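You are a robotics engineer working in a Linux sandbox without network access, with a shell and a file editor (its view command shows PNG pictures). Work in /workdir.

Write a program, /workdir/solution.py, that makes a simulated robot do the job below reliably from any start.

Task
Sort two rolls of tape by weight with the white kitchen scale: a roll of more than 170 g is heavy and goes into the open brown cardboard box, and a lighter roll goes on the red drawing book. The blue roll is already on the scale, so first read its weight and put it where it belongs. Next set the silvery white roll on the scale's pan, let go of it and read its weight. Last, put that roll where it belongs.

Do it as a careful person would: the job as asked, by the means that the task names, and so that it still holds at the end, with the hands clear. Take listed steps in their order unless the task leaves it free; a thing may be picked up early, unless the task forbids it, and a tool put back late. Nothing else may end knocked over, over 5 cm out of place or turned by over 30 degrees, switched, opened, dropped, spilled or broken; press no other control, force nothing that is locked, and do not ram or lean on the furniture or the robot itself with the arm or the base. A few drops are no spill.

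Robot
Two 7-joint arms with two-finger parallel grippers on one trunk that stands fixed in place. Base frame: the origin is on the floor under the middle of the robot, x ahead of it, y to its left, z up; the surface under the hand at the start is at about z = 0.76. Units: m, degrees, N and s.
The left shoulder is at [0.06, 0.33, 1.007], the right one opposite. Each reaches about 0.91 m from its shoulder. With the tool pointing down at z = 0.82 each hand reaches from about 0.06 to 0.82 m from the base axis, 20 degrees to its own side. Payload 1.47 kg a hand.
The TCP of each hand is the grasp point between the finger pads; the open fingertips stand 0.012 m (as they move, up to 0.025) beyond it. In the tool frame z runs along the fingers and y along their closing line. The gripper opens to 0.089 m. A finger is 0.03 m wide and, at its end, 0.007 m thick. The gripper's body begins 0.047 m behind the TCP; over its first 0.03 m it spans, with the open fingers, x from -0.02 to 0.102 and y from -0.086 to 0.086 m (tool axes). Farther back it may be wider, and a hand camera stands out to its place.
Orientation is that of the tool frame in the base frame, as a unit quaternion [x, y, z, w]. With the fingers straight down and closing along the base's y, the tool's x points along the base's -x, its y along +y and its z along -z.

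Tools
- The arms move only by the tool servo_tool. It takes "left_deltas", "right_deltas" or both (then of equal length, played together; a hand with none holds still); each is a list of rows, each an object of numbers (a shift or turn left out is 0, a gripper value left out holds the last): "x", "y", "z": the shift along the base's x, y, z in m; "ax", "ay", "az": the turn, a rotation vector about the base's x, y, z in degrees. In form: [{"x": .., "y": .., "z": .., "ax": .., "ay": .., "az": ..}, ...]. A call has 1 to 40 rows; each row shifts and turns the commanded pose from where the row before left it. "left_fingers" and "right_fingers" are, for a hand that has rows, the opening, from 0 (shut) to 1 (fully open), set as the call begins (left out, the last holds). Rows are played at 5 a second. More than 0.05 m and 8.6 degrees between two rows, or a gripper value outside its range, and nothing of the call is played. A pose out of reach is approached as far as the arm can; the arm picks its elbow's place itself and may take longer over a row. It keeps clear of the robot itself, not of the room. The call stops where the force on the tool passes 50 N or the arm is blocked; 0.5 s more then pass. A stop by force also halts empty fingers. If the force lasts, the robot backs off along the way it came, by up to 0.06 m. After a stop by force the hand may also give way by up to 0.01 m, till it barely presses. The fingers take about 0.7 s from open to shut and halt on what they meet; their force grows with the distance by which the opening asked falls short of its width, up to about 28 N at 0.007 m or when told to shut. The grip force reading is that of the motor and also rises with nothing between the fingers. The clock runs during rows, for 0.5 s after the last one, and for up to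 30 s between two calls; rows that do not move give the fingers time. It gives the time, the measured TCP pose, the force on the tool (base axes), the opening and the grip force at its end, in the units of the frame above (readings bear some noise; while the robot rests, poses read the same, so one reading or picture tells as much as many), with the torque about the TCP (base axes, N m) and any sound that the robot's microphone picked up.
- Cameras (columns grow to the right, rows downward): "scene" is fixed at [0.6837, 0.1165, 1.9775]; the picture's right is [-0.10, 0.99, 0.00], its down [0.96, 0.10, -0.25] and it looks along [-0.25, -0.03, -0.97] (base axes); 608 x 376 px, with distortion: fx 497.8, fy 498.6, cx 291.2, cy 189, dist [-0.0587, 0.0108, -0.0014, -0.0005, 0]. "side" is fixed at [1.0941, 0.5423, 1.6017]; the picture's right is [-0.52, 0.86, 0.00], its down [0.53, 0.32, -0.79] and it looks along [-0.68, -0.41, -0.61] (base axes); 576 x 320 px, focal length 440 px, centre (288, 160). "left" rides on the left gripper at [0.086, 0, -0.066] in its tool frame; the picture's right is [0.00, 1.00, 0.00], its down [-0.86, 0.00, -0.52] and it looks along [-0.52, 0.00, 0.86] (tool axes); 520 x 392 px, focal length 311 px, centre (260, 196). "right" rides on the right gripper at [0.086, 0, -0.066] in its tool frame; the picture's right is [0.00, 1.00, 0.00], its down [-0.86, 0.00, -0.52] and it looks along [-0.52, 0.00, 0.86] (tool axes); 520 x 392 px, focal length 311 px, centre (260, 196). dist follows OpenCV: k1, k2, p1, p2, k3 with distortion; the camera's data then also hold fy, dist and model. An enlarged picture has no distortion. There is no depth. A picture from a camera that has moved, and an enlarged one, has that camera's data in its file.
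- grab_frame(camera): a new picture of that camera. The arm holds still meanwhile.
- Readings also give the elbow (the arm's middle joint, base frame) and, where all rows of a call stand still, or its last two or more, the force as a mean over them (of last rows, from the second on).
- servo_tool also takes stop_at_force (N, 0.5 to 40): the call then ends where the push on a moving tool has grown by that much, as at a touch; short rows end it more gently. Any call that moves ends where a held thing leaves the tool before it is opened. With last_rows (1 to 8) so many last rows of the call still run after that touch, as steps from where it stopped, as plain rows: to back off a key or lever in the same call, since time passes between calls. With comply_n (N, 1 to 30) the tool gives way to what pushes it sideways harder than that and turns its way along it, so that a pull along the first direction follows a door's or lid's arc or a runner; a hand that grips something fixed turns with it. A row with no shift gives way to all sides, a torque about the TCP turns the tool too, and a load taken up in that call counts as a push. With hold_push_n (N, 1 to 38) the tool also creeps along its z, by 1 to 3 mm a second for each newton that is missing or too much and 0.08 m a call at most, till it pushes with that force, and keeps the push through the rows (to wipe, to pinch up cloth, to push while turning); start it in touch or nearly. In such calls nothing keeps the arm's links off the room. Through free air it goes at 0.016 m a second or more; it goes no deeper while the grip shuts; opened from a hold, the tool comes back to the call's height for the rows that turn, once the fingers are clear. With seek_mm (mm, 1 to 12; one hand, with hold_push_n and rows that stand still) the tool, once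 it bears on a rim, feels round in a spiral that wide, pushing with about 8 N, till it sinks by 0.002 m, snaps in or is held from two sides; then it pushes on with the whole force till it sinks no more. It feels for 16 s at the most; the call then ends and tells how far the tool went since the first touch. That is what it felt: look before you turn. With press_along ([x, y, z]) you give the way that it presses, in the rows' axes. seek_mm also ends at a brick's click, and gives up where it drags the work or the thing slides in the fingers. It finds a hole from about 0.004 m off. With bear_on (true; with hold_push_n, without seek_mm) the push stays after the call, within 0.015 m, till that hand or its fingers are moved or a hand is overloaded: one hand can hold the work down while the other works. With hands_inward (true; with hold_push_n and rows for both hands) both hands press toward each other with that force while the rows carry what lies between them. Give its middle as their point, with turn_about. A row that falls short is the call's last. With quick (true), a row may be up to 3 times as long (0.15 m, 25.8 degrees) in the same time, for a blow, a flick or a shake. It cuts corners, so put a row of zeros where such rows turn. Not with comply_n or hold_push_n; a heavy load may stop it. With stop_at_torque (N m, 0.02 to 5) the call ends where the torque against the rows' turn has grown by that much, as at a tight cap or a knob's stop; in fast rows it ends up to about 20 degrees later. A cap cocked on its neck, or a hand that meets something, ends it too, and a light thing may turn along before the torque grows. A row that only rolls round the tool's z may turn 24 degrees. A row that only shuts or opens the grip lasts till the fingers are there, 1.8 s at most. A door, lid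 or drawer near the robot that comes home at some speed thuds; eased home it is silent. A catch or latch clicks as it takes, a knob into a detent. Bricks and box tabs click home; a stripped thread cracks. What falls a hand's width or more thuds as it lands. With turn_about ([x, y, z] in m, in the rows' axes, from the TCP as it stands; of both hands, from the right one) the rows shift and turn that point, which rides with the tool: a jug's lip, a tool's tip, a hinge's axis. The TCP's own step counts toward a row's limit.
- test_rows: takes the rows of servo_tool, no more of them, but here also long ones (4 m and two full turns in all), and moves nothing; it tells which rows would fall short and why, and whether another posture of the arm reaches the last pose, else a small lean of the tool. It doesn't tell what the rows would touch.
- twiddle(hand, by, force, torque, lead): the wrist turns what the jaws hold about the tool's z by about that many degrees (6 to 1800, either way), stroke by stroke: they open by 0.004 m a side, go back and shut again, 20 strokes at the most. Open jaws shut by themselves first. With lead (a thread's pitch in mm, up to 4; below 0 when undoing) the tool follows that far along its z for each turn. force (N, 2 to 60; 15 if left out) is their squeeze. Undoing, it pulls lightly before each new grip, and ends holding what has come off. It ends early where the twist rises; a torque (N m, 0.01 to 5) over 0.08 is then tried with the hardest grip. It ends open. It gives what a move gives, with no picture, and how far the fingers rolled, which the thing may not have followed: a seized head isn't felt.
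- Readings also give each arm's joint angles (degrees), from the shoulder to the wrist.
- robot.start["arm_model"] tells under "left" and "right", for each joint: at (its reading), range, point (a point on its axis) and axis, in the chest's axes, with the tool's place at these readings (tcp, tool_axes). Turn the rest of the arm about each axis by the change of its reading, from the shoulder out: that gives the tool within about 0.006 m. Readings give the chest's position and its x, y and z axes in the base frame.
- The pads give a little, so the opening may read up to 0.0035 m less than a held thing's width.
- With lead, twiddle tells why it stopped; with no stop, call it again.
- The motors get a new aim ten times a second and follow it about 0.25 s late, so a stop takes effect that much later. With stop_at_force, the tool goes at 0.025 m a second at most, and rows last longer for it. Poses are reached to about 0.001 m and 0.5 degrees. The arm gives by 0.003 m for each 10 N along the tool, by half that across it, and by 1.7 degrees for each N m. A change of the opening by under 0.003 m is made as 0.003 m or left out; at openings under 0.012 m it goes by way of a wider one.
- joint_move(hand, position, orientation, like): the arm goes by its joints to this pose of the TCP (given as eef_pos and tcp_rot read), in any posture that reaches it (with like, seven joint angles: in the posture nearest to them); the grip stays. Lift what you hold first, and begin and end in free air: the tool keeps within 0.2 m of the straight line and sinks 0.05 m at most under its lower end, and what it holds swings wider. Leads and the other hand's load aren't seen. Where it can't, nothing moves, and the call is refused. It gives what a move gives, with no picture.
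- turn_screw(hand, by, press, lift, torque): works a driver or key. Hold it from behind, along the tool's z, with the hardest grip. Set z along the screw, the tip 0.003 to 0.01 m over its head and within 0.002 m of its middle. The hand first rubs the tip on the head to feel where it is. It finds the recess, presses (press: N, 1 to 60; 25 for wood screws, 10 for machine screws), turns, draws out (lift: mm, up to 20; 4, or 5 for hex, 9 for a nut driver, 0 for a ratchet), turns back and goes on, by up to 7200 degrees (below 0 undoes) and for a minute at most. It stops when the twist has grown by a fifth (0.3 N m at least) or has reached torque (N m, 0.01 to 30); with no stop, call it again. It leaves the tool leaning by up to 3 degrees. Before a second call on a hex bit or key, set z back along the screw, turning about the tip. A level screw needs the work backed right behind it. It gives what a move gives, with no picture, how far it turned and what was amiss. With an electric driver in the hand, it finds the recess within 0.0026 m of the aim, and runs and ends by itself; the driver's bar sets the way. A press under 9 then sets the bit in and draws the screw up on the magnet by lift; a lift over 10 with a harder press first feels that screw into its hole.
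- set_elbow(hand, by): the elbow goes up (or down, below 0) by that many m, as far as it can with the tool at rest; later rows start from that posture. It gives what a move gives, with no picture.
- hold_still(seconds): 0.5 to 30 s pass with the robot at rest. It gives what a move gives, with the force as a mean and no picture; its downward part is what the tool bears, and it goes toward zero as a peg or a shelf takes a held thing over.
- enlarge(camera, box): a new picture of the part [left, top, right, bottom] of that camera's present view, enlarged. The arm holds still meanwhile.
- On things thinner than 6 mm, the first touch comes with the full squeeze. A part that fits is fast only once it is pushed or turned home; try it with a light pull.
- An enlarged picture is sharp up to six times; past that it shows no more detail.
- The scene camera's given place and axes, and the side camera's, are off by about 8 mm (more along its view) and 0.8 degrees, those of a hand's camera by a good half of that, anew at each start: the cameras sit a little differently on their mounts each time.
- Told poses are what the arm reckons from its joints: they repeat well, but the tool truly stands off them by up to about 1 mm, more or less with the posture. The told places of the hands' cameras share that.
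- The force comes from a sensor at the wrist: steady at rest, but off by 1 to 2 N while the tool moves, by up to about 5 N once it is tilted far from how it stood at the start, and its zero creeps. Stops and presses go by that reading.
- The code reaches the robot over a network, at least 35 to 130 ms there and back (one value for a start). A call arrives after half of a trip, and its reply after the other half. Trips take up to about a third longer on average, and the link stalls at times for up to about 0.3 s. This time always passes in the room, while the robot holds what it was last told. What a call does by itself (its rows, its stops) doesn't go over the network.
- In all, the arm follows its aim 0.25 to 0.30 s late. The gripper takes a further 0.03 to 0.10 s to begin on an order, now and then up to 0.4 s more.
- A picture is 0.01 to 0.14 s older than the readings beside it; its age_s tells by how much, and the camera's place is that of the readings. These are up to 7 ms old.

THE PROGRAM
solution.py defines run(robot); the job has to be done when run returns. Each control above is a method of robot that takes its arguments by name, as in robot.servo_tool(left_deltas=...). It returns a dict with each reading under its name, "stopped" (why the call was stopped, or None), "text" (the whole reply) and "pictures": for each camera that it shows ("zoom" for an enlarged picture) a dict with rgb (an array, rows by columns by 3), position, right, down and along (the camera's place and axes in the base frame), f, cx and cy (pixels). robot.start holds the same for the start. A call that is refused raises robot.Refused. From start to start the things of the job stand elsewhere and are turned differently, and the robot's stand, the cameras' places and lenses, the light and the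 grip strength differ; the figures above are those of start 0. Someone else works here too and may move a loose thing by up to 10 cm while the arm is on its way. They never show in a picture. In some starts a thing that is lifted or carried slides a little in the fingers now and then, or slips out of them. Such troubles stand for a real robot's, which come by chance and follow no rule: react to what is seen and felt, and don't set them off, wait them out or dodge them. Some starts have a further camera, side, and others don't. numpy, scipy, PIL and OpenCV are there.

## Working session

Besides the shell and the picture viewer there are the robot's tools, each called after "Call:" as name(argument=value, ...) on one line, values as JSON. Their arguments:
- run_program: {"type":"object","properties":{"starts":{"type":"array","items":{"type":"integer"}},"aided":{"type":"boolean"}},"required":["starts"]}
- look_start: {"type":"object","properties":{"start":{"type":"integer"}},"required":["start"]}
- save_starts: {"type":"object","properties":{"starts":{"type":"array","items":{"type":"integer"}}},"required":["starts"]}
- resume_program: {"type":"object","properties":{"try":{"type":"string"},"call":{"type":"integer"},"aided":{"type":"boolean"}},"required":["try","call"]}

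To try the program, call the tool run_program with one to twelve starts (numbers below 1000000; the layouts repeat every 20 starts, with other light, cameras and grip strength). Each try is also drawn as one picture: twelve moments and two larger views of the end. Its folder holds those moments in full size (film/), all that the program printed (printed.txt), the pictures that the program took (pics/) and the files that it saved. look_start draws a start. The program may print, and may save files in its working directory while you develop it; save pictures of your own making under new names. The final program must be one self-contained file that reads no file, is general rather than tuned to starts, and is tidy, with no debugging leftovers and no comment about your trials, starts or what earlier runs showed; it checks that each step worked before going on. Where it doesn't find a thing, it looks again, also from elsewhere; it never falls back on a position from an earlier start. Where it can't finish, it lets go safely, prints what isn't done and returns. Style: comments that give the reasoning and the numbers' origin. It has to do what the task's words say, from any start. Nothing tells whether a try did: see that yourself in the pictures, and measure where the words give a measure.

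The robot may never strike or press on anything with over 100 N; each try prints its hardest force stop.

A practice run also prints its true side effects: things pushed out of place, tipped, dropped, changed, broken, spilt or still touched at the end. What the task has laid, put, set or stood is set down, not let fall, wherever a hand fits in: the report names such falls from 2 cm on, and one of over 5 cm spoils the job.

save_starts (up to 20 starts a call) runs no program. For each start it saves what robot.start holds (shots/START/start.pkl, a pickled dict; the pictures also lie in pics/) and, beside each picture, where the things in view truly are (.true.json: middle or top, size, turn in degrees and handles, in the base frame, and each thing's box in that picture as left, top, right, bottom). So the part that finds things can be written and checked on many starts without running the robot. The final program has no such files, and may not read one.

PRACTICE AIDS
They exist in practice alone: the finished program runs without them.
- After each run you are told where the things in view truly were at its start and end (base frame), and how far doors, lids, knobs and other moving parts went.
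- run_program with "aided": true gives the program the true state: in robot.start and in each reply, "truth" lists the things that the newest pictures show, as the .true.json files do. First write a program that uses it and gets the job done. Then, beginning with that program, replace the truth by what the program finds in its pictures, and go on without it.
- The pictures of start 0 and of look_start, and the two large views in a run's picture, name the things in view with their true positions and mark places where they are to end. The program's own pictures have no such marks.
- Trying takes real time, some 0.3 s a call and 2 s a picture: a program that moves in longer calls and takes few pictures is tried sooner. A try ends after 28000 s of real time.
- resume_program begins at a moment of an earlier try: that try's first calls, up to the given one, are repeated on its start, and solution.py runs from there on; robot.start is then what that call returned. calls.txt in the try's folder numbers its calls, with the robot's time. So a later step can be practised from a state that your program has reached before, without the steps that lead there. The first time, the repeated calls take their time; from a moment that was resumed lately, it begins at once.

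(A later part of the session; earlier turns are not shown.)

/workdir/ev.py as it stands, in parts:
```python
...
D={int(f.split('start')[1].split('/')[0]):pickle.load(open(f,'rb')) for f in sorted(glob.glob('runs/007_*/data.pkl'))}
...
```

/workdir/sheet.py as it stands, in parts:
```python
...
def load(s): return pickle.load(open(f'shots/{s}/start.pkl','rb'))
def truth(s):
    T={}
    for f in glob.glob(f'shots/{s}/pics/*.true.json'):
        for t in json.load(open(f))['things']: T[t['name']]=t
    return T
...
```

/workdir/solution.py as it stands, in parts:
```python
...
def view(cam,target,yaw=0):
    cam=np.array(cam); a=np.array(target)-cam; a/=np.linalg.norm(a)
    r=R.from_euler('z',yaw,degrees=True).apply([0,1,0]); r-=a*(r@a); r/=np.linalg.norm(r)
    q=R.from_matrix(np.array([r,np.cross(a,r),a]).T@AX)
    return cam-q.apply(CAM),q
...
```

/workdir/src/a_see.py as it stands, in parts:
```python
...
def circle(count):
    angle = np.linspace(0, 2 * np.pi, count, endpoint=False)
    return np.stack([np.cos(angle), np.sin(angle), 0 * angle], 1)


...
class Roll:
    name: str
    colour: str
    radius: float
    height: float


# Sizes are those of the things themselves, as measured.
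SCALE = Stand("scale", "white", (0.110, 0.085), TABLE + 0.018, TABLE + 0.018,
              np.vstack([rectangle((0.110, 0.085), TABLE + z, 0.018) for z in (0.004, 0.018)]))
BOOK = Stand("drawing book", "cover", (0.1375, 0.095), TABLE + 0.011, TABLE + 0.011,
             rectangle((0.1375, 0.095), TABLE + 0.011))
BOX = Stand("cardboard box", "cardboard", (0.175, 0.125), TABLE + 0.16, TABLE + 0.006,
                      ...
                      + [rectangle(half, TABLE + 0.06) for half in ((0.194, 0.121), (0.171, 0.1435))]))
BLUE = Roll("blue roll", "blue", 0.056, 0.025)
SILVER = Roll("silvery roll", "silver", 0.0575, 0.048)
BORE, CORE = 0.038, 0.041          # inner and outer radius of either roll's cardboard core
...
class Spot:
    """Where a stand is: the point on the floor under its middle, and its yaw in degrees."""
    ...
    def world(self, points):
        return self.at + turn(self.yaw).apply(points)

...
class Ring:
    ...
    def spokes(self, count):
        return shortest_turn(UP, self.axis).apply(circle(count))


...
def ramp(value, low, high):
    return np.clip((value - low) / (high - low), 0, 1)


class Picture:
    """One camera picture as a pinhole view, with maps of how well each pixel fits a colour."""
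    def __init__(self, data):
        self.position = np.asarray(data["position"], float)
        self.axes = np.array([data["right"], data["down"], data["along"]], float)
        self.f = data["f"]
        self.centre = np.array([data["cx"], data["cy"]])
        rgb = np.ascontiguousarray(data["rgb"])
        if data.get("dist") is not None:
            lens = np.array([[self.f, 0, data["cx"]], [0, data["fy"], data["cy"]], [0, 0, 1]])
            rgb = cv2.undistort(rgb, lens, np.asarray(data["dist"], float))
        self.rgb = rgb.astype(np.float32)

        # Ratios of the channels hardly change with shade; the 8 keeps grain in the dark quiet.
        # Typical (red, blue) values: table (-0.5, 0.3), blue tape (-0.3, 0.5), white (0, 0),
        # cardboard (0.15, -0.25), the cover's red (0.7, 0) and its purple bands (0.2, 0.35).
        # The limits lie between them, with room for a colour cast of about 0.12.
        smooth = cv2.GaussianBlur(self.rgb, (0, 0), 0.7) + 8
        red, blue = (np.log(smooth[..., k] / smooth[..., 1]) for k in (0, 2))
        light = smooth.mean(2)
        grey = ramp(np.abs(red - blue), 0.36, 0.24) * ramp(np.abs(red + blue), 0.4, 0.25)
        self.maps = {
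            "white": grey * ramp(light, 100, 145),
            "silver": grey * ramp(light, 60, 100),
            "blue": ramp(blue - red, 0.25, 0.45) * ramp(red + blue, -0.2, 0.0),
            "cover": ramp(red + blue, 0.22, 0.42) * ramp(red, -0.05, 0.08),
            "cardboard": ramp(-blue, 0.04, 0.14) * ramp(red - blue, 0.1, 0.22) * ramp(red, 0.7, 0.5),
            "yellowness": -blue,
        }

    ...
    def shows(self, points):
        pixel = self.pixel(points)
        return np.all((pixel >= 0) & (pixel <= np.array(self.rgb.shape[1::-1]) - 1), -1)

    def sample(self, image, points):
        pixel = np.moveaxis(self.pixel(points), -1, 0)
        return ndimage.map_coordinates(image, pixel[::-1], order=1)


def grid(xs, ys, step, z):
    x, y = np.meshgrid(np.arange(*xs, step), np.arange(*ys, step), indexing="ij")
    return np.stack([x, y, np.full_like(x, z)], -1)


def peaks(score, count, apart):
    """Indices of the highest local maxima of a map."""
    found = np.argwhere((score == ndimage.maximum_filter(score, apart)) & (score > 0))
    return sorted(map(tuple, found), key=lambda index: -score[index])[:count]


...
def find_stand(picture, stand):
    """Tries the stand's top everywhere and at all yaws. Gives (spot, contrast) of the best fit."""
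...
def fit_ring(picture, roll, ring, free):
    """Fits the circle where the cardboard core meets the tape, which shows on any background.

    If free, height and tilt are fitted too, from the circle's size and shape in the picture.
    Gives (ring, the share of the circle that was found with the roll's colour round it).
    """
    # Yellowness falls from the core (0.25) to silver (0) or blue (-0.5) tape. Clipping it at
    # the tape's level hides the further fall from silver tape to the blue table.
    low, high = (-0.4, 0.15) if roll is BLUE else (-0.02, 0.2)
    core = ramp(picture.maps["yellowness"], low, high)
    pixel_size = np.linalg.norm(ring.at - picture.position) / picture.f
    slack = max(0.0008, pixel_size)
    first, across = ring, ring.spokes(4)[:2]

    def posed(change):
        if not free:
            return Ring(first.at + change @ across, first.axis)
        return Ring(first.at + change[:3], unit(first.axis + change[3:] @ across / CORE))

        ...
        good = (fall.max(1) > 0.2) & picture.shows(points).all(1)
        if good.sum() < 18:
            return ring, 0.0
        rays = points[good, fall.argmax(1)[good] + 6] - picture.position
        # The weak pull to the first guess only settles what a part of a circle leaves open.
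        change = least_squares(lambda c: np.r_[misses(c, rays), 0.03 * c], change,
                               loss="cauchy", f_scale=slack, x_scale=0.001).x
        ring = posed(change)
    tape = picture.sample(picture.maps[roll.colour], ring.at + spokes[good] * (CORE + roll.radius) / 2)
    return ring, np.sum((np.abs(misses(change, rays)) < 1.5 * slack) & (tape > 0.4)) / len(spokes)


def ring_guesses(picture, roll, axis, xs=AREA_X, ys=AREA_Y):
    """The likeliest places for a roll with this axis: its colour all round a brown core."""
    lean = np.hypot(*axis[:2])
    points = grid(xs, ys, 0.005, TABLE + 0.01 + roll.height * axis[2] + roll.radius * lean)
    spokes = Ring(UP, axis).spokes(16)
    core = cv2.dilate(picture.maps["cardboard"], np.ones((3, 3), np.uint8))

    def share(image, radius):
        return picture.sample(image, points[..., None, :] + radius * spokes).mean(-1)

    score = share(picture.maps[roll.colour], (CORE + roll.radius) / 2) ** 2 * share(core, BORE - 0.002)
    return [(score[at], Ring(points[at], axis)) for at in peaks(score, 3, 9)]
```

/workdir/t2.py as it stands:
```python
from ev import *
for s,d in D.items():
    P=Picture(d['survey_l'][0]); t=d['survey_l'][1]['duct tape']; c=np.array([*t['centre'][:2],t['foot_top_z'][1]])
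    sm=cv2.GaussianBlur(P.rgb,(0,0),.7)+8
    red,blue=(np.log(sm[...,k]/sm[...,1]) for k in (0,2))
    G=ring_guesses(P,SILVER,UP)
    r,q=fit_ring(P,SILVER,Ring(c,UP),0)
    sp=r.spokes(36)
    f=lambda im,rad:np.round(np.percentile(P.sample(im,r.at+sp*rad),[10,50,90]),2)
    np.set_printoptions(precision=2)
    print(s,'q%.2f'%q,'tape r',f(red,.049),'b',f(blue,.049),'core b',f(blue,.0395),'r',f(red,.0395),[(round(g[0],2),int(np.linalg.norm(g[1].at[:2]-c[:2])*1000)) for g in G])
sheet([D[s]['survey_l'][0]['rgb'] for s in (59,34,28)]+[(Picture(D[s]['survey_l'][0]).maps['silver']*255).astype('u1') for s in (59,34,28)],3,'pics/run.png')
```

View /workdir/pics/run.png

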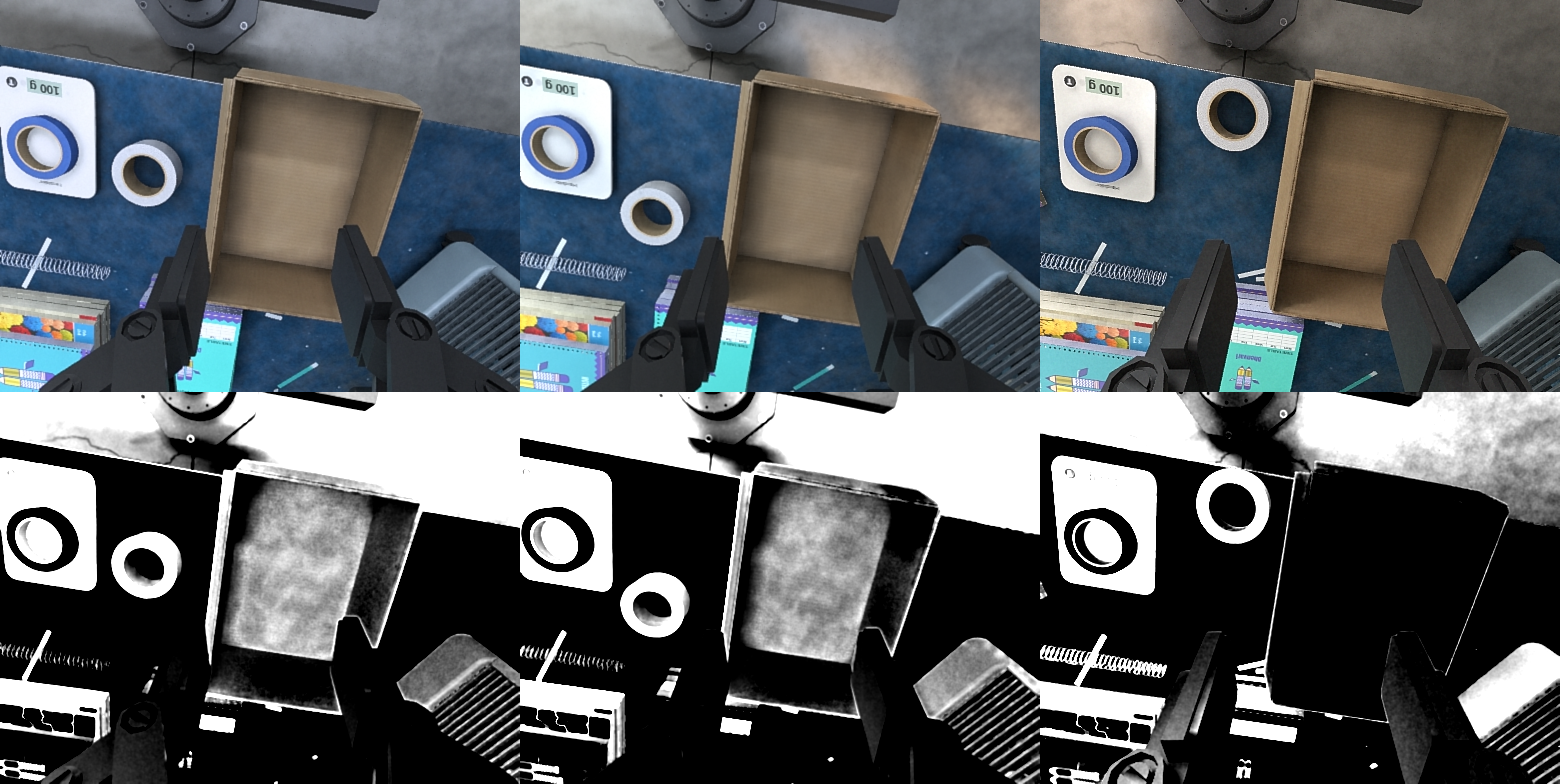

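```bash
cd /workdir; python - <<'E'
s=open('src/a_see.py').read()
s=s.replace('''        self.maps = {
            "white": grey * ramp(light, 100, 145),
            "silver": grey * ramp(light, 60, 100),
''','''        brown = ramp(-blue, 0.04, 0.14) * ramp(red - blue, 0.1, 0.22) * ramp(red, 0.7, 0.5)
        self.maps = {
            "white": grey * ramp(light, 100, 145) * (1 - brown),
            "silver": grey * ramp(light, 60, 100) * (1 - brown),
''').replace('''            "cardboard": ramp(-blue, 0.04, 0.14) * ramp(red - blue, 0.1, 0.22) * ramp(red, 0.7, 0.5),
''','''            "cardboard": brown,
''')
s=s.replace('''    # Yellowness falls from the core (0.25) to silver (0) or blue (-0.5) tape. Clipping it at
    # the tape's level hides the further fall from silver tape to the blue table.
    low, high = (-0.4, 0.15) if roll is BLUE else (-0.02, 0.2)
    core = ramp(picture.maps["yellowness"], low, high)
''','''    # Yellowness falls from the core to the tape. Clipping it at the tape's own level removes
    # the colour cast and hides the further fall from silvery tape to the blue table.
    face = ring.at + ring.spokes(72) * roll.band
    weights = picture.sample(picture.maps[roll.colour], face) ** 2 + 1e-6
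    level = np.average(picture.sample(picture.maps["yellowness"], face), weights=weights)
    core = ramp(picture.maps["yellowness"] - level, 0.05 * roll.step, 0.85 * roll.step)
''')
s=s.replace('''    radius: float
    height: float
''','''    radius: float
    height: float
    step: float        # how much yellower than the tape its core looks

    @property
    def band(self):
        """Radius of the middle of the tape's face."""
        return (CORE + self.radius) / 2
''')
s=s.replace('0.056, 0.025)','0.056, 0.025, 0.7)').replace('0.0575, 0.048)','0.0575, 0.048, 0.25)')
s=s.replace('spokes[good] * (CORE + roll.radius) / 2)','spokes[good] * roll.band)').replace('(CORE + roll.radius) / 2) ** 2','roll.band) ** 2')
s=s.replace('peaks(score, 3, 9)','peaks(score, 4, 9)')
open('src/a_see.py','w').write(s)
E
python t2.py | cut -c1-9,95-; python ev.py | grep -v watch | cut -c1-420
```

```text
20 q1.00  0.04] [(np.float32(0.65), 12), (np.float32(0.24), 422), (np.float32(0.19), 358), (np.float32(0.19), 483)]
23 q1.00  0.06] [(np.float32(0.63), 7), (np.float32(0.19), 261), (np.float32(0.15), 403), (np.float32(0.15), 431)]
26 q1.00 01  0.03] [(np.float32(0.55), 3), (np.float32(0.18), 481), (np.float32(0.13), 381), (np.float32(0.1), 307)]
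28 q1.00  0.11] [(np.float32(1.0), 8), (np.float32(0.21), 483), (np.float32(0.2), 367), (np.float32(0.15), 513)]
29 q1.00  0.03] [(np.float32(0.62), 2), (np.float32(0.18), 365), (np.float32(0.16), 438), (np.float32(0.15), 315)]
34 q1.00     0.02] [(np.float32(0.57), 15), (np.float32(0.21), 626), (np.float32(0.2), 329), (np.float32(0.19), 297)]
39 q1.00  0.04] [(np.float32(0.61), 2), (np.float32(0.19), 449), (np.float32(0.15), 383), (np.float32(0.15), 408)]
40 q1.00 .07 0.09] [(np.float32(0.97), 5), (np.float32(0.2), 275), (np.float32(0.18), 357), (np.float32(0.17), 350)]
48 q1.00  0.05] [(np.float32(0.64), 4), (np.float32(0.19), 503), (np.float32(0.18), 525), (np.float32(0.17), 342)]
53 q1.00  0.16] [(np.float32(0.97), 7), (np.float32(0.22), 446), (np.float32(0.17), 464), (np.float32(0.12), 132)]
57 q1.00  0.06] [(np.float32(0.68), 5), (np.float32(0.23), 434), (np.float32(0.19), 453), (np.float32(0.17), 297)]
59 q0.65  0.04] [(np.float32(0.52), 19), (np.float32(0.18), 444), (np.float32(0.18), 469), (np.float32(0.18), 365)]
survey_l cardboard box 0.1s (-7 8 0|0.68) (4 -5 -1|0.44) (-4 3 0|0.60) (-5 12 -2|0.36) (6 -4 -1|0.64) (3 5 1|0.49) (2 5 0|0.59) (2 4 0|0.71) (-3 -1 -1|0.68) (4 -7 0|0.70) (3 -3 0|0.66) (0 6 2|0.39)
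survey_r drawing book 0.1s (3 -2 1|0.64) (3 2 -0|0.67) (6 4 -0|0.73) (0 1 0|0.56) (9 14 -0|0.74) (-4 -3 -1|0.52) (-2 9 0|0.48) (4 -7 0|0.70) (0 7 0|0.55) (0 4 0|0.74) (-1 1 1|0.47) (0 4 1|0.51)
survey_r scale 0.1s (-1 2 1|0.90) (4 0 0|0.80) (5 2 0|0.88) (-1 0 1|0.78) (6 16 0|0.88) (-6 0 0|0.90) (-5 8 1|0.89) (0 -7 1|0.85) (-2 4 0|0.69) (-4 9 1|0.87) (-4 0 1|0.86) (-5 4 0|0.91)
disp scale 0.1s (4 -1 1|0.77) (6 3 1|0.55) (9 2 0|0.77) (4 -2 1|0.74) (4 11 1|0.80) (-3 -1 0|0.77) (-1 4 1|0.72) (5 -4 1|0.78) (3 1 1|0.54) (-3 4 1|0.78) (1 -1 1|0.81) (-1 0 1|0.80)
survey_l drawing book 0.1s (234 625 -15|0.10) (450 527 58|0.12) (376 496 70|0.09) (168 624 -19|0.14) (265 680 -1|0.01) (246 571 -70|0.07) (128 669 -5|0.08) (245 639 -17|0.11) (154 603 -19|0.12) (346 530 11|0.12) (343 709 -88|0.09) (156 550 86|0.07)
survey_r cardboard box 0.1s (-310 -735 -89|0.06) (-20 -75 -29|0.04) (0 -21 -88|0.04) (-309 -871 -90|0.15) (148 -712 -88|0.07) (125 -473 -8|0.07) (119 -456 -6|0.07) (-308 -836 -89|0.09) (78 -651 -18|0.05) (269 -716 -64|0.06) (168 -713 89|0.08) (164 -713 -90|0.07)
survey_r blue roll 0 0.1s (-0 1 0 t0|1.00 0.49) (4 0 0 t0|1.00 0.52) (6 1 0 t0|1.00 0.39) (-0 -1 0 t0|1.00 0.93) (7 15 0 t0|1.00 0.40) (-6 -1 0 t0|1.00 0.47) (-4 7 0 t0|1.00 0.36) (0 -7 0 t0|1.00 0.69) (-3 1 0 t0|1.00 0.50) (-3 8 0 t0|1.00 0.55) (-3 -0 0 t0|1.00 0.60) (-5 2 0 t0|1.00 0.54)
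survey_r blue roll 1 0.2s (-3 -4 9 t1|1.00 0.49) (4 0 0 t1|1.00 0.52) (5 -0 5 t1|1.00 0.39) (-2 -4 5 t1|1.00 0.93) (2 9 15 t1|1.00 0.40) (-8 -3 6 t0|1.00 0.47) (-7 3 11 t1|1.00 0.36) (-2 -10 6 t1|1.00 0.69) (-3 2 -3 t1|1.00 0.50) (-5 3 13 t1|1.00 0.55) (-4 -3 6 t1|1.00 0.60) (-6 0 5 t1|1.00 0.54)
survey_l silvery roll 0 0.1s (-5 4 0 t0|1.00 0.65) (4 -10 0 t0|1.00 0.63) (-1 1 0 t0|1.00 0.55) (-3 5 0 t0|1.00 1.00) (4 -5 0 t0|1.00 0.62) (-1 8 0 t0|1.00 0.57) (2 -2 0 t0|1.00 0.61) (1 3 0 t0|1.00 0.97) (-6 -3 0 t0|1.00 0.64) (6 -4 0 t0|1.00 0.97) (5 -5 0 t0|1.00 0.68) (-7 14 0 t0|1.00 0.52)
survey_l silvery roll 1 0.2s (0 1 -13 t2|1.00 0.65) (5 -13 -6 t2|1.00 0.63) (-1 -6 -17 t2|1.00 0.55) (-3 5 -0 t1|1.00 1.00) (5 -6 -4 t1|1.00 0.62) (10 0 -22 t2|1.00 0.57) (4 -4 -6 t3|1.00 0.61) (7 -1 -14 t2|1.00 0.97) (-5 -5 -8 t3|1.00 0.64) (7 -6 -6 t3|1.00 0.97) (6 -7 -7 t2|1.00 0.68) (2 5 -27 t2|1.00 0.52)
disp blue roll 0 0.1s (2 -1 0 t0|1.00 0.60) (-0 2 0 t0|1.00 0.65) (6 2 0 t0|1.00 0.61) (2 -2 0 t0|1.00 0.89) (4 11 0 t0|0.72 0.56) (-6 -1 0 t0|1.00 0.59) (-4 4 0 t0|1.00 0.55) (3 -4 0 t0|1.00 0.84) (-5 4 0 t0|0.93 0.62) (-4 3 0 t0|0.62 0.79) (-1 -0 0 t0|1.00 0.76) (-4 0 0 t0|1.00 0.66)
disp blue roll 1 0.2s (-2 -1 4 t0|1.00 0.60) (2 2 -2 t1|1.00 0.65) (5 2 1 t1|1.00 0.61) (-0 -2 2 t0|1.00 0.89) (-2 10 4 t1|1.00 0.56) (-7 -1 1 t0|1.00 0.59) (-7 4 4 t0|1.00 0.55) (1 -4 2 t0|1.00 0.84) (1 3 -6 t0|1.00 0.62) (-9 3 6 t1|1.00 0.79) (-3 -0 2 t0|1.00 0.76) (-6 0 1 t0|1.00 0.66)
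hover silvery roll 0 0.1s (-3 3 0 t0|1.00 0.95) (2 -4 0 t0|1.00 0.87) (0 -1 0 t0|1.00 0.28) (-6 4 0 t0|0.44 1.00) (4 1 0 t0|0.57 0.99) (1 4 0 t0|0.38 0.55) (1 2 0 t0|0.65 0.99) (1 2 0 t0|0.81 1.00) (-1 -1 0 t0|1.00 1.00) (4 -2 0 t0|1.00 1.00) (3 -5 0 t0|1.00 0.99) (-3 1 0 t0|0.31 0.29)
hover silvery roll 1 0.1s (-3 2 2 t1|1.00 0.95) (1 -6 3 t0|1.00 0.87) (1 -0 -2 t0|1.00 0.28) (-7 3 8 t0|1.00 1.00) (3 -1 5 t0|1.00 0.99) (4 5 -9 t0|1.00 0.55) (0 -0 5 t0|1.00 0.99) (2 3 -4 t0|1.00 1.00) (-1 -1 0 t1|1.00 1.00) (5 -1 -2 t1|1.00 1.00) (4 -4 -2 t0|1.00 0.99) (-1 5 -15 t0|1.00 0.29)
close silvery roll 0 0.1s (-2 5 0 t0|0.61 0.45) (0 -3 0 t0|0.47 0.51) (1 -1 0 t0|0.88 0.14) (-5 5 0 t0|0.32 0.61) (6 1 0 t0|0.31 0.44) (-1 1 0 t0|0.32 0.04) (1 3 0 t0|0.40 0.60) (0 1 0 t0|0.43 0.22) (0 -2 0 t0|0.57 0.42) (3 -1 0 t0|0.89 0.78) (3 -5 0 t0|0.88 0.57) (-4 -4 0 t0|0.25 0.09)
close silvery roll 1 0.1s (-2 2 3 t1|0.88 0.45) (-1 -5 4 t1|0.88 0.51) (2 -0 -1 t0|0.88 0.14) (-8 2 8 t0|0.76 0.61) (-0 1 5 t0|0.71 0.44) (3 5 -8 t1|0.50 0.04) (-0 -0 5 t0|0.88 0.60) (1 3 -4 t0|0.88 0.22) (-0 -2 0 t0|0.57 0.42) (4 -1 -1 t1|0.89 0.78) (3 -4 -2 t0|0.88 0.57) (-2 5 -15 t0|0.86 0.09)
```

View /workdir/pics/run.png

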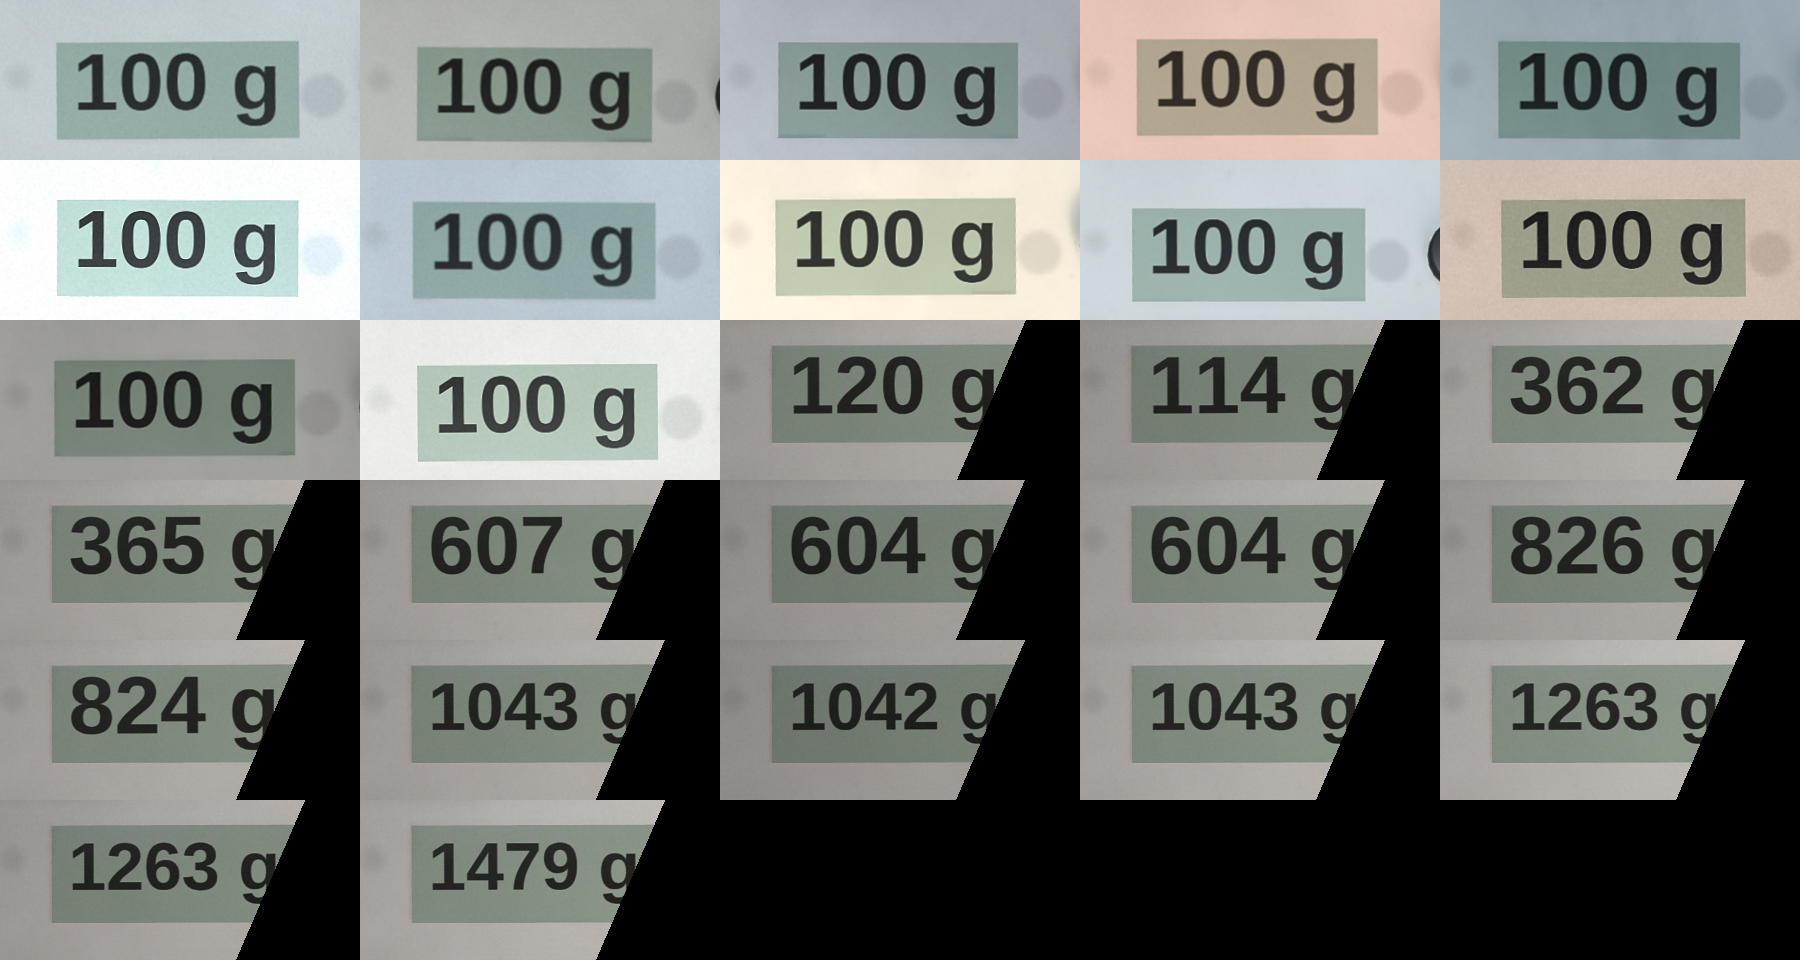

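```bash
cd /workdir; cat > t4.py <<'E'
from ev import *
np.set_printoptions(precision=2,suppress=True,linewidth=200)
def cast(rgb):
    sm=cv2.GaussianBlur(rgb.astype('f4'),(0,0),.7)+8
    red,blue=(np.log(sm[...,k]/sm[...,1]) for k in (0,2)); light=sm.mean(2)
    m=(np.abs(red)<.2)&(np.abs(blue)<.2)&(light>max(150,np.percentile(light,90)))&(sm.max(2)<258)
    return (np.median(red[m]),np.median(blue[m]),m.mean()) if m.sum()>500 else (0,0,0)
for s,d in D.items():
    print(s,'L',*['%5.2f %5.2f|%.2f '%cast(d[n][0]['rgb']) for n in ('survey_l','hover','close')],'R',*['%5.2f %5.2f|%.2f '%cast(d[n][0]['rgb']) for n in ('survey_r','watch_r','disp')])
A=[]
for s in range(60):
    d=load(s); T=truth(s); pan=np.array(T['kitchen scale pan']['top'])
    for c,p in d['pictures'].items():
        P=Picture(p); pts=pan+circle(24)*.068; pts=pts[P.shows(pts)]
        if len(pts)<12: continue
        v=np.array([P.sample(P.rgb[...,k],pts) for k in range(3)]).T; v=np.median(v[v.mean(1)>np.median(v.mean(1))],0)+8
        if v.mean()>100: A.append([np.log(v[0]/v[1]),np.log(v[2]/v[1]),np.log(v[0]/v[2]),v.mean(),*cast(p['rgb'])[:2]])
A=np.array(A); print(len(A)); print(np.percentile(A,[0,2,10,50,90,98,100],axis=0)); print(np.percentile(np.abs(A[:,:2]-A[:,4:]),[50,90,98,100],axis=0))
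E
python t4.py 2>&1 | grep -v Warn
```

```text
20 L -0.03 -0.00|0.08  -0.04  0.00|0.08  -0.04  0.00|0.04  R -0.03  0.01|0.09  -0.03  0.01|0.10  -0.05  0.02|0.10 
23 L -0.04  0.05|0.05  -0.04  0.04|0.09  -0.04  0.05|0.10  R -0.01 -0.02|0.08  -0.02 -0.00|0.08  -0.01 -0.02|0.10 
26 L -0.06  0.04|0.03  -0.06  0.04|0.02   0.00  0.00|0.00  R -0.03  0.05|0.07  -0.03  0.05|0.06  -0.03  0.04|0.07 
28 L  0.01 -0.03|0.09   0.01 -0.02|0.05   0.00 -0.02|0.03  R  0.13 -0.05|0.03   0.14 -0.06|0.06   0.06 -0.06|0.00 
29 L -0.06  0.04|0.07  -0.06  0.04|0.10  -0.06  0.02|0.10  R -0.08  0.06|0.07  -0.07  0.05|0.08  -0.06  0.04|0.09 
34 L -0.02 -0.00|0.05  -0.06  0.05|0.07  -0.06  0.05|0.02  R -0.01 -0.03|0.01  -0.02  0.01|0.01   0.00  0.00|0.00 
39 L -0.04  0.04|0.07  -0.05  0.04|0.09  -0.05  0.04|0.10  R -0.06  0.05|0.07  -0.06  0.05|0.07  -0.06  0.04|0.01 
40 L  0.01 -0.02|0.07   0.02 -0.02|0.10   0.02 -0.04|0.10  R  0.01 -0.02|0.03  -0.00 -0.01|0.01   0.00  0.00|0.00 
48 L -0.04  0.02|0.08  -0.03  0.02|0.09  -0.04  0.02|0.09  R -0.04  0.03|0.08  -0.04  0.03|0.04  -0.03  0.01|0.00 
53 L  0.03 -0.02|0.06   0.03 -0.03|0.10   0.04 -0.03|0.10  R  0.06 -0.03|0.08   0.02  0.00|0.07   0.01 -0.01|0.00 
57 L -0.03  0.01|0.07  -0.03  0.02|0.08  -0.02  0.02|0.10  R -0.00 -0.01|0.07  -0.01 -0.01|0.09   0.01 -0.02|0.07 
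59 L -0.04  0.07|0.04  -0.04  0.08|0.04   0.00  0.00|0.00  R -0.01  0.01|0.04  -0.01 -0.00|0.05  -0.01 -0.01|0.09 
239
[[ -0.16  -0.07  -0.28 131.49  -0.14  -0.07]
 [ -0.11  -0.04  -0.18 163.88  -0.1   -0.03]
 [ -0.07  -0.01  -0.12 181.93  -0.07  -0.01]
 [ -0.03   0.02  -0.05 214.89  -0.03   0.02]
 [  0.01   0.06   0.01 246.46   0.01   0.05]
 [  0.04   0.08   0.09 259.74   0.03   0.08]
 [  0.15   0.11   0.22 262.82   0.14   0.1 ]]
[[0.01 0.01]
 [0.02 0.02]
 [0.03 0.04]
 [0.05 0.07]]
```

```bash
cd /workdir; python - <<'E'
s=open('src/a_see.py').read()
a=s.index("        # Ratios of the channels"); b=s.index("        self.maps = {")
s=s[:a]+'''        # Ratios of the channels hardly change with shade; the 8 keeps grain in the dark quiet.
        smooth = cv2.GaussianBlur(self.rgb, (0, 0), 0.7) + 8
        red, blue = (np.log(smooth[..., k] / smooth[..., 1]) for k in (0, 2))
        light = smooth.mean(2)
        # The brightest nearly grey pixels that aren't clipped show the camera's colour cast.
        pale = ((np.abs(red) < 0.2) & (np.abs(blue - 0.05) < 0.15) & (smooth.max(2) < 258)
                & (light > max(150, np.percentile(light, 90))))
        if pale.sum() > 500:
            red, blue = red - np.median(red[pale]), blue - np.median(blue[pale])
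        # Typical (red, blue) values: table (-0.5, 0.3), blue tape (-0.3, 0.5), white (0, 0),
        # cardboard (0.18, -0.27), the cover's red (0.7, 0) and its purple bands (0.2, 0.35).
        # The limits lie between them, with room for the cast where no white is in view.
        grey = ramp(np.abs(red - blue), 0.36, 0.24) * ramp(np.abs(red + blue), 0.4, 0.25)
        brown = ramp(-blue, 0.05, 0.15) * ramp(red - blue, 0.12, 0.24) * ramp(red, 0.7, 0.5)
'''+s[b:]
s=s.replace('"white": grey * ramp(light, 100, 145) * (1 - brown),','"white": grey * ramp(light, 100, 145),')
open('src/a_see.py','w').write(s)
E
python ev.py | grep -v watch | cut -c1-330 | grep -v "roll 0"
cat > t5.py <<'E'
from ev import *
def ld(f):
    j=json.load(open(f[:-4]+'.json')); j['rgb']=cv2.imread(f)[...,::-1]; return j
LAB={9:120,12:115,15:114,19:358,22:362,25:364,29:365,32:368,35:607,39:605,42:604,45:603,49:604,52:826,55:826,59:825,62:824,65:822,69:1043,72:1042,75:1042,79:1043,82:1043,99:1264,102:1479,105:1479}
def samples():
    for s,d in D.items():
        sp,q=find_stand(Picture(d['disp'][0]),SCALE); yield Picture(d['zoom'][0]),sp,'100g'
    for k,v in LAB.items():
        yield Picture(ld('runs/004_start4/pics/%03d_zoom.png'%k)),Spot(np.array([.428-.016,-.03,0]),0),str(v)
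if __name__=='__main__':
  G={}
  for P,sp,txt in samples():
    g=grid((-.018,.018),(-.038,.038),.00025,.778)[::-1,::-1]+[-.088,0,0]
    im=P.sample(P.rgb[...,1],sp.world(g.reshape(-1,3)).reshape(g.shape))
    mid=im[32:-32,40:-60]; ink=ramp(im,np.median(mid),np.percentile(mid,2))
    lab,n=ndimage.label(ink>.5)
    B=sorted([b for b in ndimage.find_objects(lab) if 35<b[0].stop-b[0].start<75 and b[0].start>0],key=lambda b:b[1].start)
    for ch,b in zip(txt,B): G.setdefault(ch,[]).append(cv2.resize(ink[b],(8,12),interpolation=cv2.INTER_AREA))
  rows=['' for _ in range(12)]
  for ch in '0123456789g':
    m=np.mean(G[ch],0)
    for r in range(12): rows[r]+=''.join('.+#'[int(v>.3)+int(v>.68)] for v in m[r])+' '
  print({k:len(v) for k,v in G.items()}); print('\n'.join(r.rstrip() for r in rows))
E
python t5.py
```

```text
survey_l cardboard box 0.1s (-7 8 0|0.67) (5 -1 0|0.41) (-3 3 0|0.56) (-6 7 0|0.45) (4 -5 -1|0.57) (3 5 1|0.48) (0 -2 0|0.56) (2 4 0|0.70) (-4 -1 -1|0.67) (5 -7 -0|0.73) (3 -3 0|0.65) (-2 5 1|0.47)
survey_r drawing book 0.1s (2 -3 1|0.66) (6 4 0|0.70) (6 2 0|0.74) (0 1 0|0.51) (8 13 -0|0.76) (-5 -3 -1|0.58) (-2 9 0|0.50) (4 -7 0|0.70) (0 7 0|0.56) (0 5 0|0.74) (-1 1 1|0.48) (0 4 1|0.52)
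survey_r scale 0.1s (-1 2 1|0.90) (4 0 0|0.80) (5 2 0|0.88) (-1 0 1|0.87) (6 16 0|0.88) (-6 0 0|0.90) (-5 8 1|0.88) (0 -7 1|0.85) (-2 4 0|0.69) (-4 9 1|0.88) (-4 0 1|0.86) (-5 4 0|0.91)
disp scale 0.2s (4 -1 1|0.78) (6 3 1|0.55) (9 2 0|0.77) (4 -2 1|0.80) (4 11 1|0.80) (-3 -1 0|0.77) (-1 4 1|0.72) (5 -4 1|0.78) (3 1 1|0.54) (-3 4 1|0.78) (1 -1 1|0.81) (-1 0 1|0.80)
survey_l drawing book 0.1s (235 623 -15|0.14) (450 528 58|0.15) (374 497 70|0.15) (168 624 -19|0.14) (368 431 4|0.04) (246 571 -70|0.09) (130 671 -7|0.10) (243 635 -16|0.11) (155 603 -20|0.15) (346 530 11|0.11) (342 709 -88|0.11) (157 549 87|0.09)
survey_r cardboard box 0.1s (-310 -740 -90|0.08) (576 -649 1|0.08) (2 -23 -88|0.04) (164 -452 89|0.06) (73 -553 19|0.07) (124 -474 -8|0.07) (120 -456 -6|0.07) (88 -520 -21|0.07) (76 -651 -18|0.05) (-9 -48 90|0.04) (168 -714 89|0.08) (164 -713 -90|0.07)
survey_r blue roll 1 0.2s (-3 -4 9 t1|1.00 0.50) (4 0 0 t1|1.00 0.46) (5 -0 5 t1|1.00 0.54) (-2 -4 5 t1|1.00 0.62) (2 9 15 t1|1.00 0.54) (-8 -3 6 t0|1.00 0.40) (-7 3 11 t1|1.00 0.45) (-1 -9 4 t1|1.00 0.59) (-3 2 -3 t1|1.00 0.50) (-5 4 13 t1|1.00 0.53) (-4 -3 6 t1|1.00 0.57) (-6 0 5 t1|1.00 0.54)
survey_l silvery roll 1 0.2s (0 1 -13 t2|1.00 0.68) (5 -13 -6 t2|1.00 0.74) (-1 -6 -17 t2|1.00 0.73) (-3 5 -0 t1|1.00 0.79) (5 -6 -4 t1|1.00 0.85) (10 0 -22 t2|1.00 0.56) (4 -4 -6 t3|1.00 0.71) (7 -1 -13 t2|1.00 0.82) (-5 -5 -7 t3|1.00 0.70) (7 -6 -6 t3|1.00 0.81) (6 -7 -7 t2|1.00 0.71) (2 5 -27 t2|1.00 0.65)
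disp blue roll 1 0.1s (-2 -1 4 t0|1.00 0.61) (2 2 -2 t1|1.00 0.63) (5 2 1 t1|1.00 0.66) (-0 -2 3 t0|1.00 0.76) (-2 10 4 t1|1.00 0.60) (-7 -1 1 t0|1.00 0.58) (-7 4 4 t1|1.00 0.59) (1 -4 2 t0|1.00 0.82) (1 3 -6 t0|1.00 0.63) (-9 3 6 t1|1.00 0.77) (-3 -0 2 t0|1.00 0.64) (-6 0 1 t0|1.00 0.65)
hover silvery roll 1 0.1s (-3 2 2 t1|1.00 0.98) (1 -6 3 t0|1.00 0.95) (1 -0 -2 t0|1.00 0.82) (-7 3 8 t0|1.00 1.00) (3 -1 5 t0|1.00 1.00) (4 5 -9 t0|1.00 0.82) (0 -0 5 t0|1.00 1.00) (2 3 -4 t0|1.00 1.00) (-1 -1 0 t1|1.00 1.00) (5 -1 -2 t1|1.00 1.00) (4 -4 -2 t0|1.00 1.00) (-1 5 -15 t0|1.00 0.53)
close silvery roll 1 0.1s (-2 2 3 t1|0.88 0.46) (-1 -5 4 t1|0.88 0.57) (2 -0 -1 t0|0.88 0.08) (-8 2 8 t0|0.76 0.60) (-0 1 5 t0|0.71 0.49) (3 5 -8 t1|0.50 0.05) (-0 -0 5 t0|0.88 0.62) (1 3 -4 t0|0.88 0.20) (-0 -2 0 t0|0.57 0.43) (4 -1 -1 t1|0.89 0.68) (3 -4 -2 t0|0.88 0.59) (-2 5 -15 t0|0.86 0.08)
{'1': 25, '0': 35, 'g': 12, '2': 11, '5': 5, '4': 13, '3': 9, '8': 7, '6': 12, '7': 3, '9': 2}
..+###.. ..+##... .++##+.. ..+##+.. ....+#+. .######. ..+##+.. +####### ..+##+.. .++##+.. .+###.##
.######. +####... .##++##. .##++##. ...+##+. +#+++++. .+#++##. +++++### .##++##. .##++#+. +##++###
+#+..+#+ ##.##... +#+..+#+ +#+..+#+ ...++#+. +#+..... +#+..++. .....+#+ +#+..+#+ +#+..+#+ ##+..+##
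##+..+## +..##... .....+#+ .....+#+ ..+#+#+. +#+..... +#...... .....##. +#+..+#+ ##...+#+ ##....##
##+..+## ...##... .....+#+ .....+#. ..#+.#+. +#++#++. ##.+++.. ....+#+. .#+..+#. ##...+#+ ##....##
##....## ...##... ....+##. ...##+.. .++..#+. +##++##+ ##+####. ....#+.. .+####+. +#+..+## ##+..+##
##....## ...##... ...+##.. ...+##+. .#+..#+. +++..+#+ ##+..+#+ ...+#+.. .##++##. .####+## +##..###
##...+## ...##... ..+#+... .....+#+ ++...#+. ......## ##....## ...##... +#+..+#+ ..+++.#+ .####+##
##+..+## ...##... .+#+.... .+....## ######## ......## +#+...## ..+#+... ##....## .....+#+ ..++..##
+##..##+ ...##... +#+..... ##+..+## +++++#++ +#+..+#+ +#+..+#+ ..##+... +#+..+#+ +#+..+#+ .+...+##
.######. +++##+++ ###+++++ +##++##+ .....#+. +##+###. .##++##. ..##.... +##++##+ .##+##+. +##++##+
..+##+.. ######## ######## .++###+. .....#+. .++##+.. ..+##++. ..##.... .++##++. ..+#++.. .+####+.
```

```bash
cd /workdir; python - <<'E'
from ev import *
np.set_printoptions(precision=3,suppress=True,linewidth=200)
for s in (29,34,48):
    print(s,[(n,np.array(D[s][n][1]['duct tape']['centre'])) for n in ('survey_l','zoom','hover','close')])
print(D[29]['close'][1]['duct tape'])
for s in range(20):
    T=truth(s); b=T['drawing book']
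    print(s,np.array(b['centre'][:2]),b['yaw'],[(n,np.array(t['centre']),np.array(t['size']),t['yaw']) for n,t in T.items() if 'shoe' in n])
E
python - <<'E'
import pickle
d=pickle.load(open('/workdir/shots/1/start.pkl','rb')); print([k for k in d])
E
```

```text
29 [('survey_l', array([0.44 , 0.113, 0.784])), ('zoom', array([0.44 , 0.113, 0.784])), ('hover', array([0.44 , 0.113, 0.784])), ('close', array([0.485, 0.092, 0.784]))]
34 [('survey_l', array([0.576, 0.096, 0.784])), ('zoom', array([0.576, 0.096, 0.784])), ('hover', array([0.576, 0.096, 0.784])), ('close', array([0.509, 0.079, 0.784]))]
48 [('survey_l', array([0.379, 0.192, 0.784])), ('zoom', array([0.379, 0.192, 0.784])), ('hover', array([0.379, 0.192, 0.784])), ('close', array([0.42 , 0.162, 0.784]))]
{'name': 'duct tape', 'centre': [0.485, 0.092, 0.784], 'size': [0.115, 0.115, 0.048], 'yaw': 116.0, 'tilt': 0, 'foot_top_z': [0.76, 0.808]}
0 [ 0.436 -0.299] -73.0 []
1 [ 0.324 -0.293] -92.0 []
2 [ 0.504 -0.304] 2.0 []
3 [ 0.346 -0.403] 123.0 []
4 [ 0.471 -0.279] 95.0 []
5 [ 0.376 -0.402] 162.0 []
6 [ 0.408 -0.366] -69.0 []
7 [ 0.481 -0.312] -170.0 []
8 [ 0.518 -0.295] 110.0 []
9 [ 0.473 -0.332] -2.0 []
10 [ 0.43  -0.295] 40.0 []
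11 [ 0.375 -0.337] -82.0 []
12 [ 0.461 -0.334] -79.0 []
13 [ 0.505 -0.348] 170.0 []
14 [ 0.474 -0.381] 72.0 []
15 [ 0.375 -0.35 ] -162.0 []
16 [ 0.415 -0.354] -96.0 []
17 [ 0.504 -0.365] 89.0 []
18 [ 0.379 -0.27 ] -99.0 []
19 [ 0.556 -0.357] -84.0 []
['stopped', 'text', 't', 'left_eef_pos', 'left_tcp_rot', 'left_ft_force', 'left_ft_torque', 'left_opening', 'left_grasp_force', 'left_joint angles', 'left_elbow', 'right_eef_pos', 'right_tcp_rot', 'right_ft_force', 'right_ft_torque', 'right_opening', 'right_grasp_force', 'right_joint angles', 'right_elbow', 'chest position', 'chest axes', 'pictures', 'arm_model']
```

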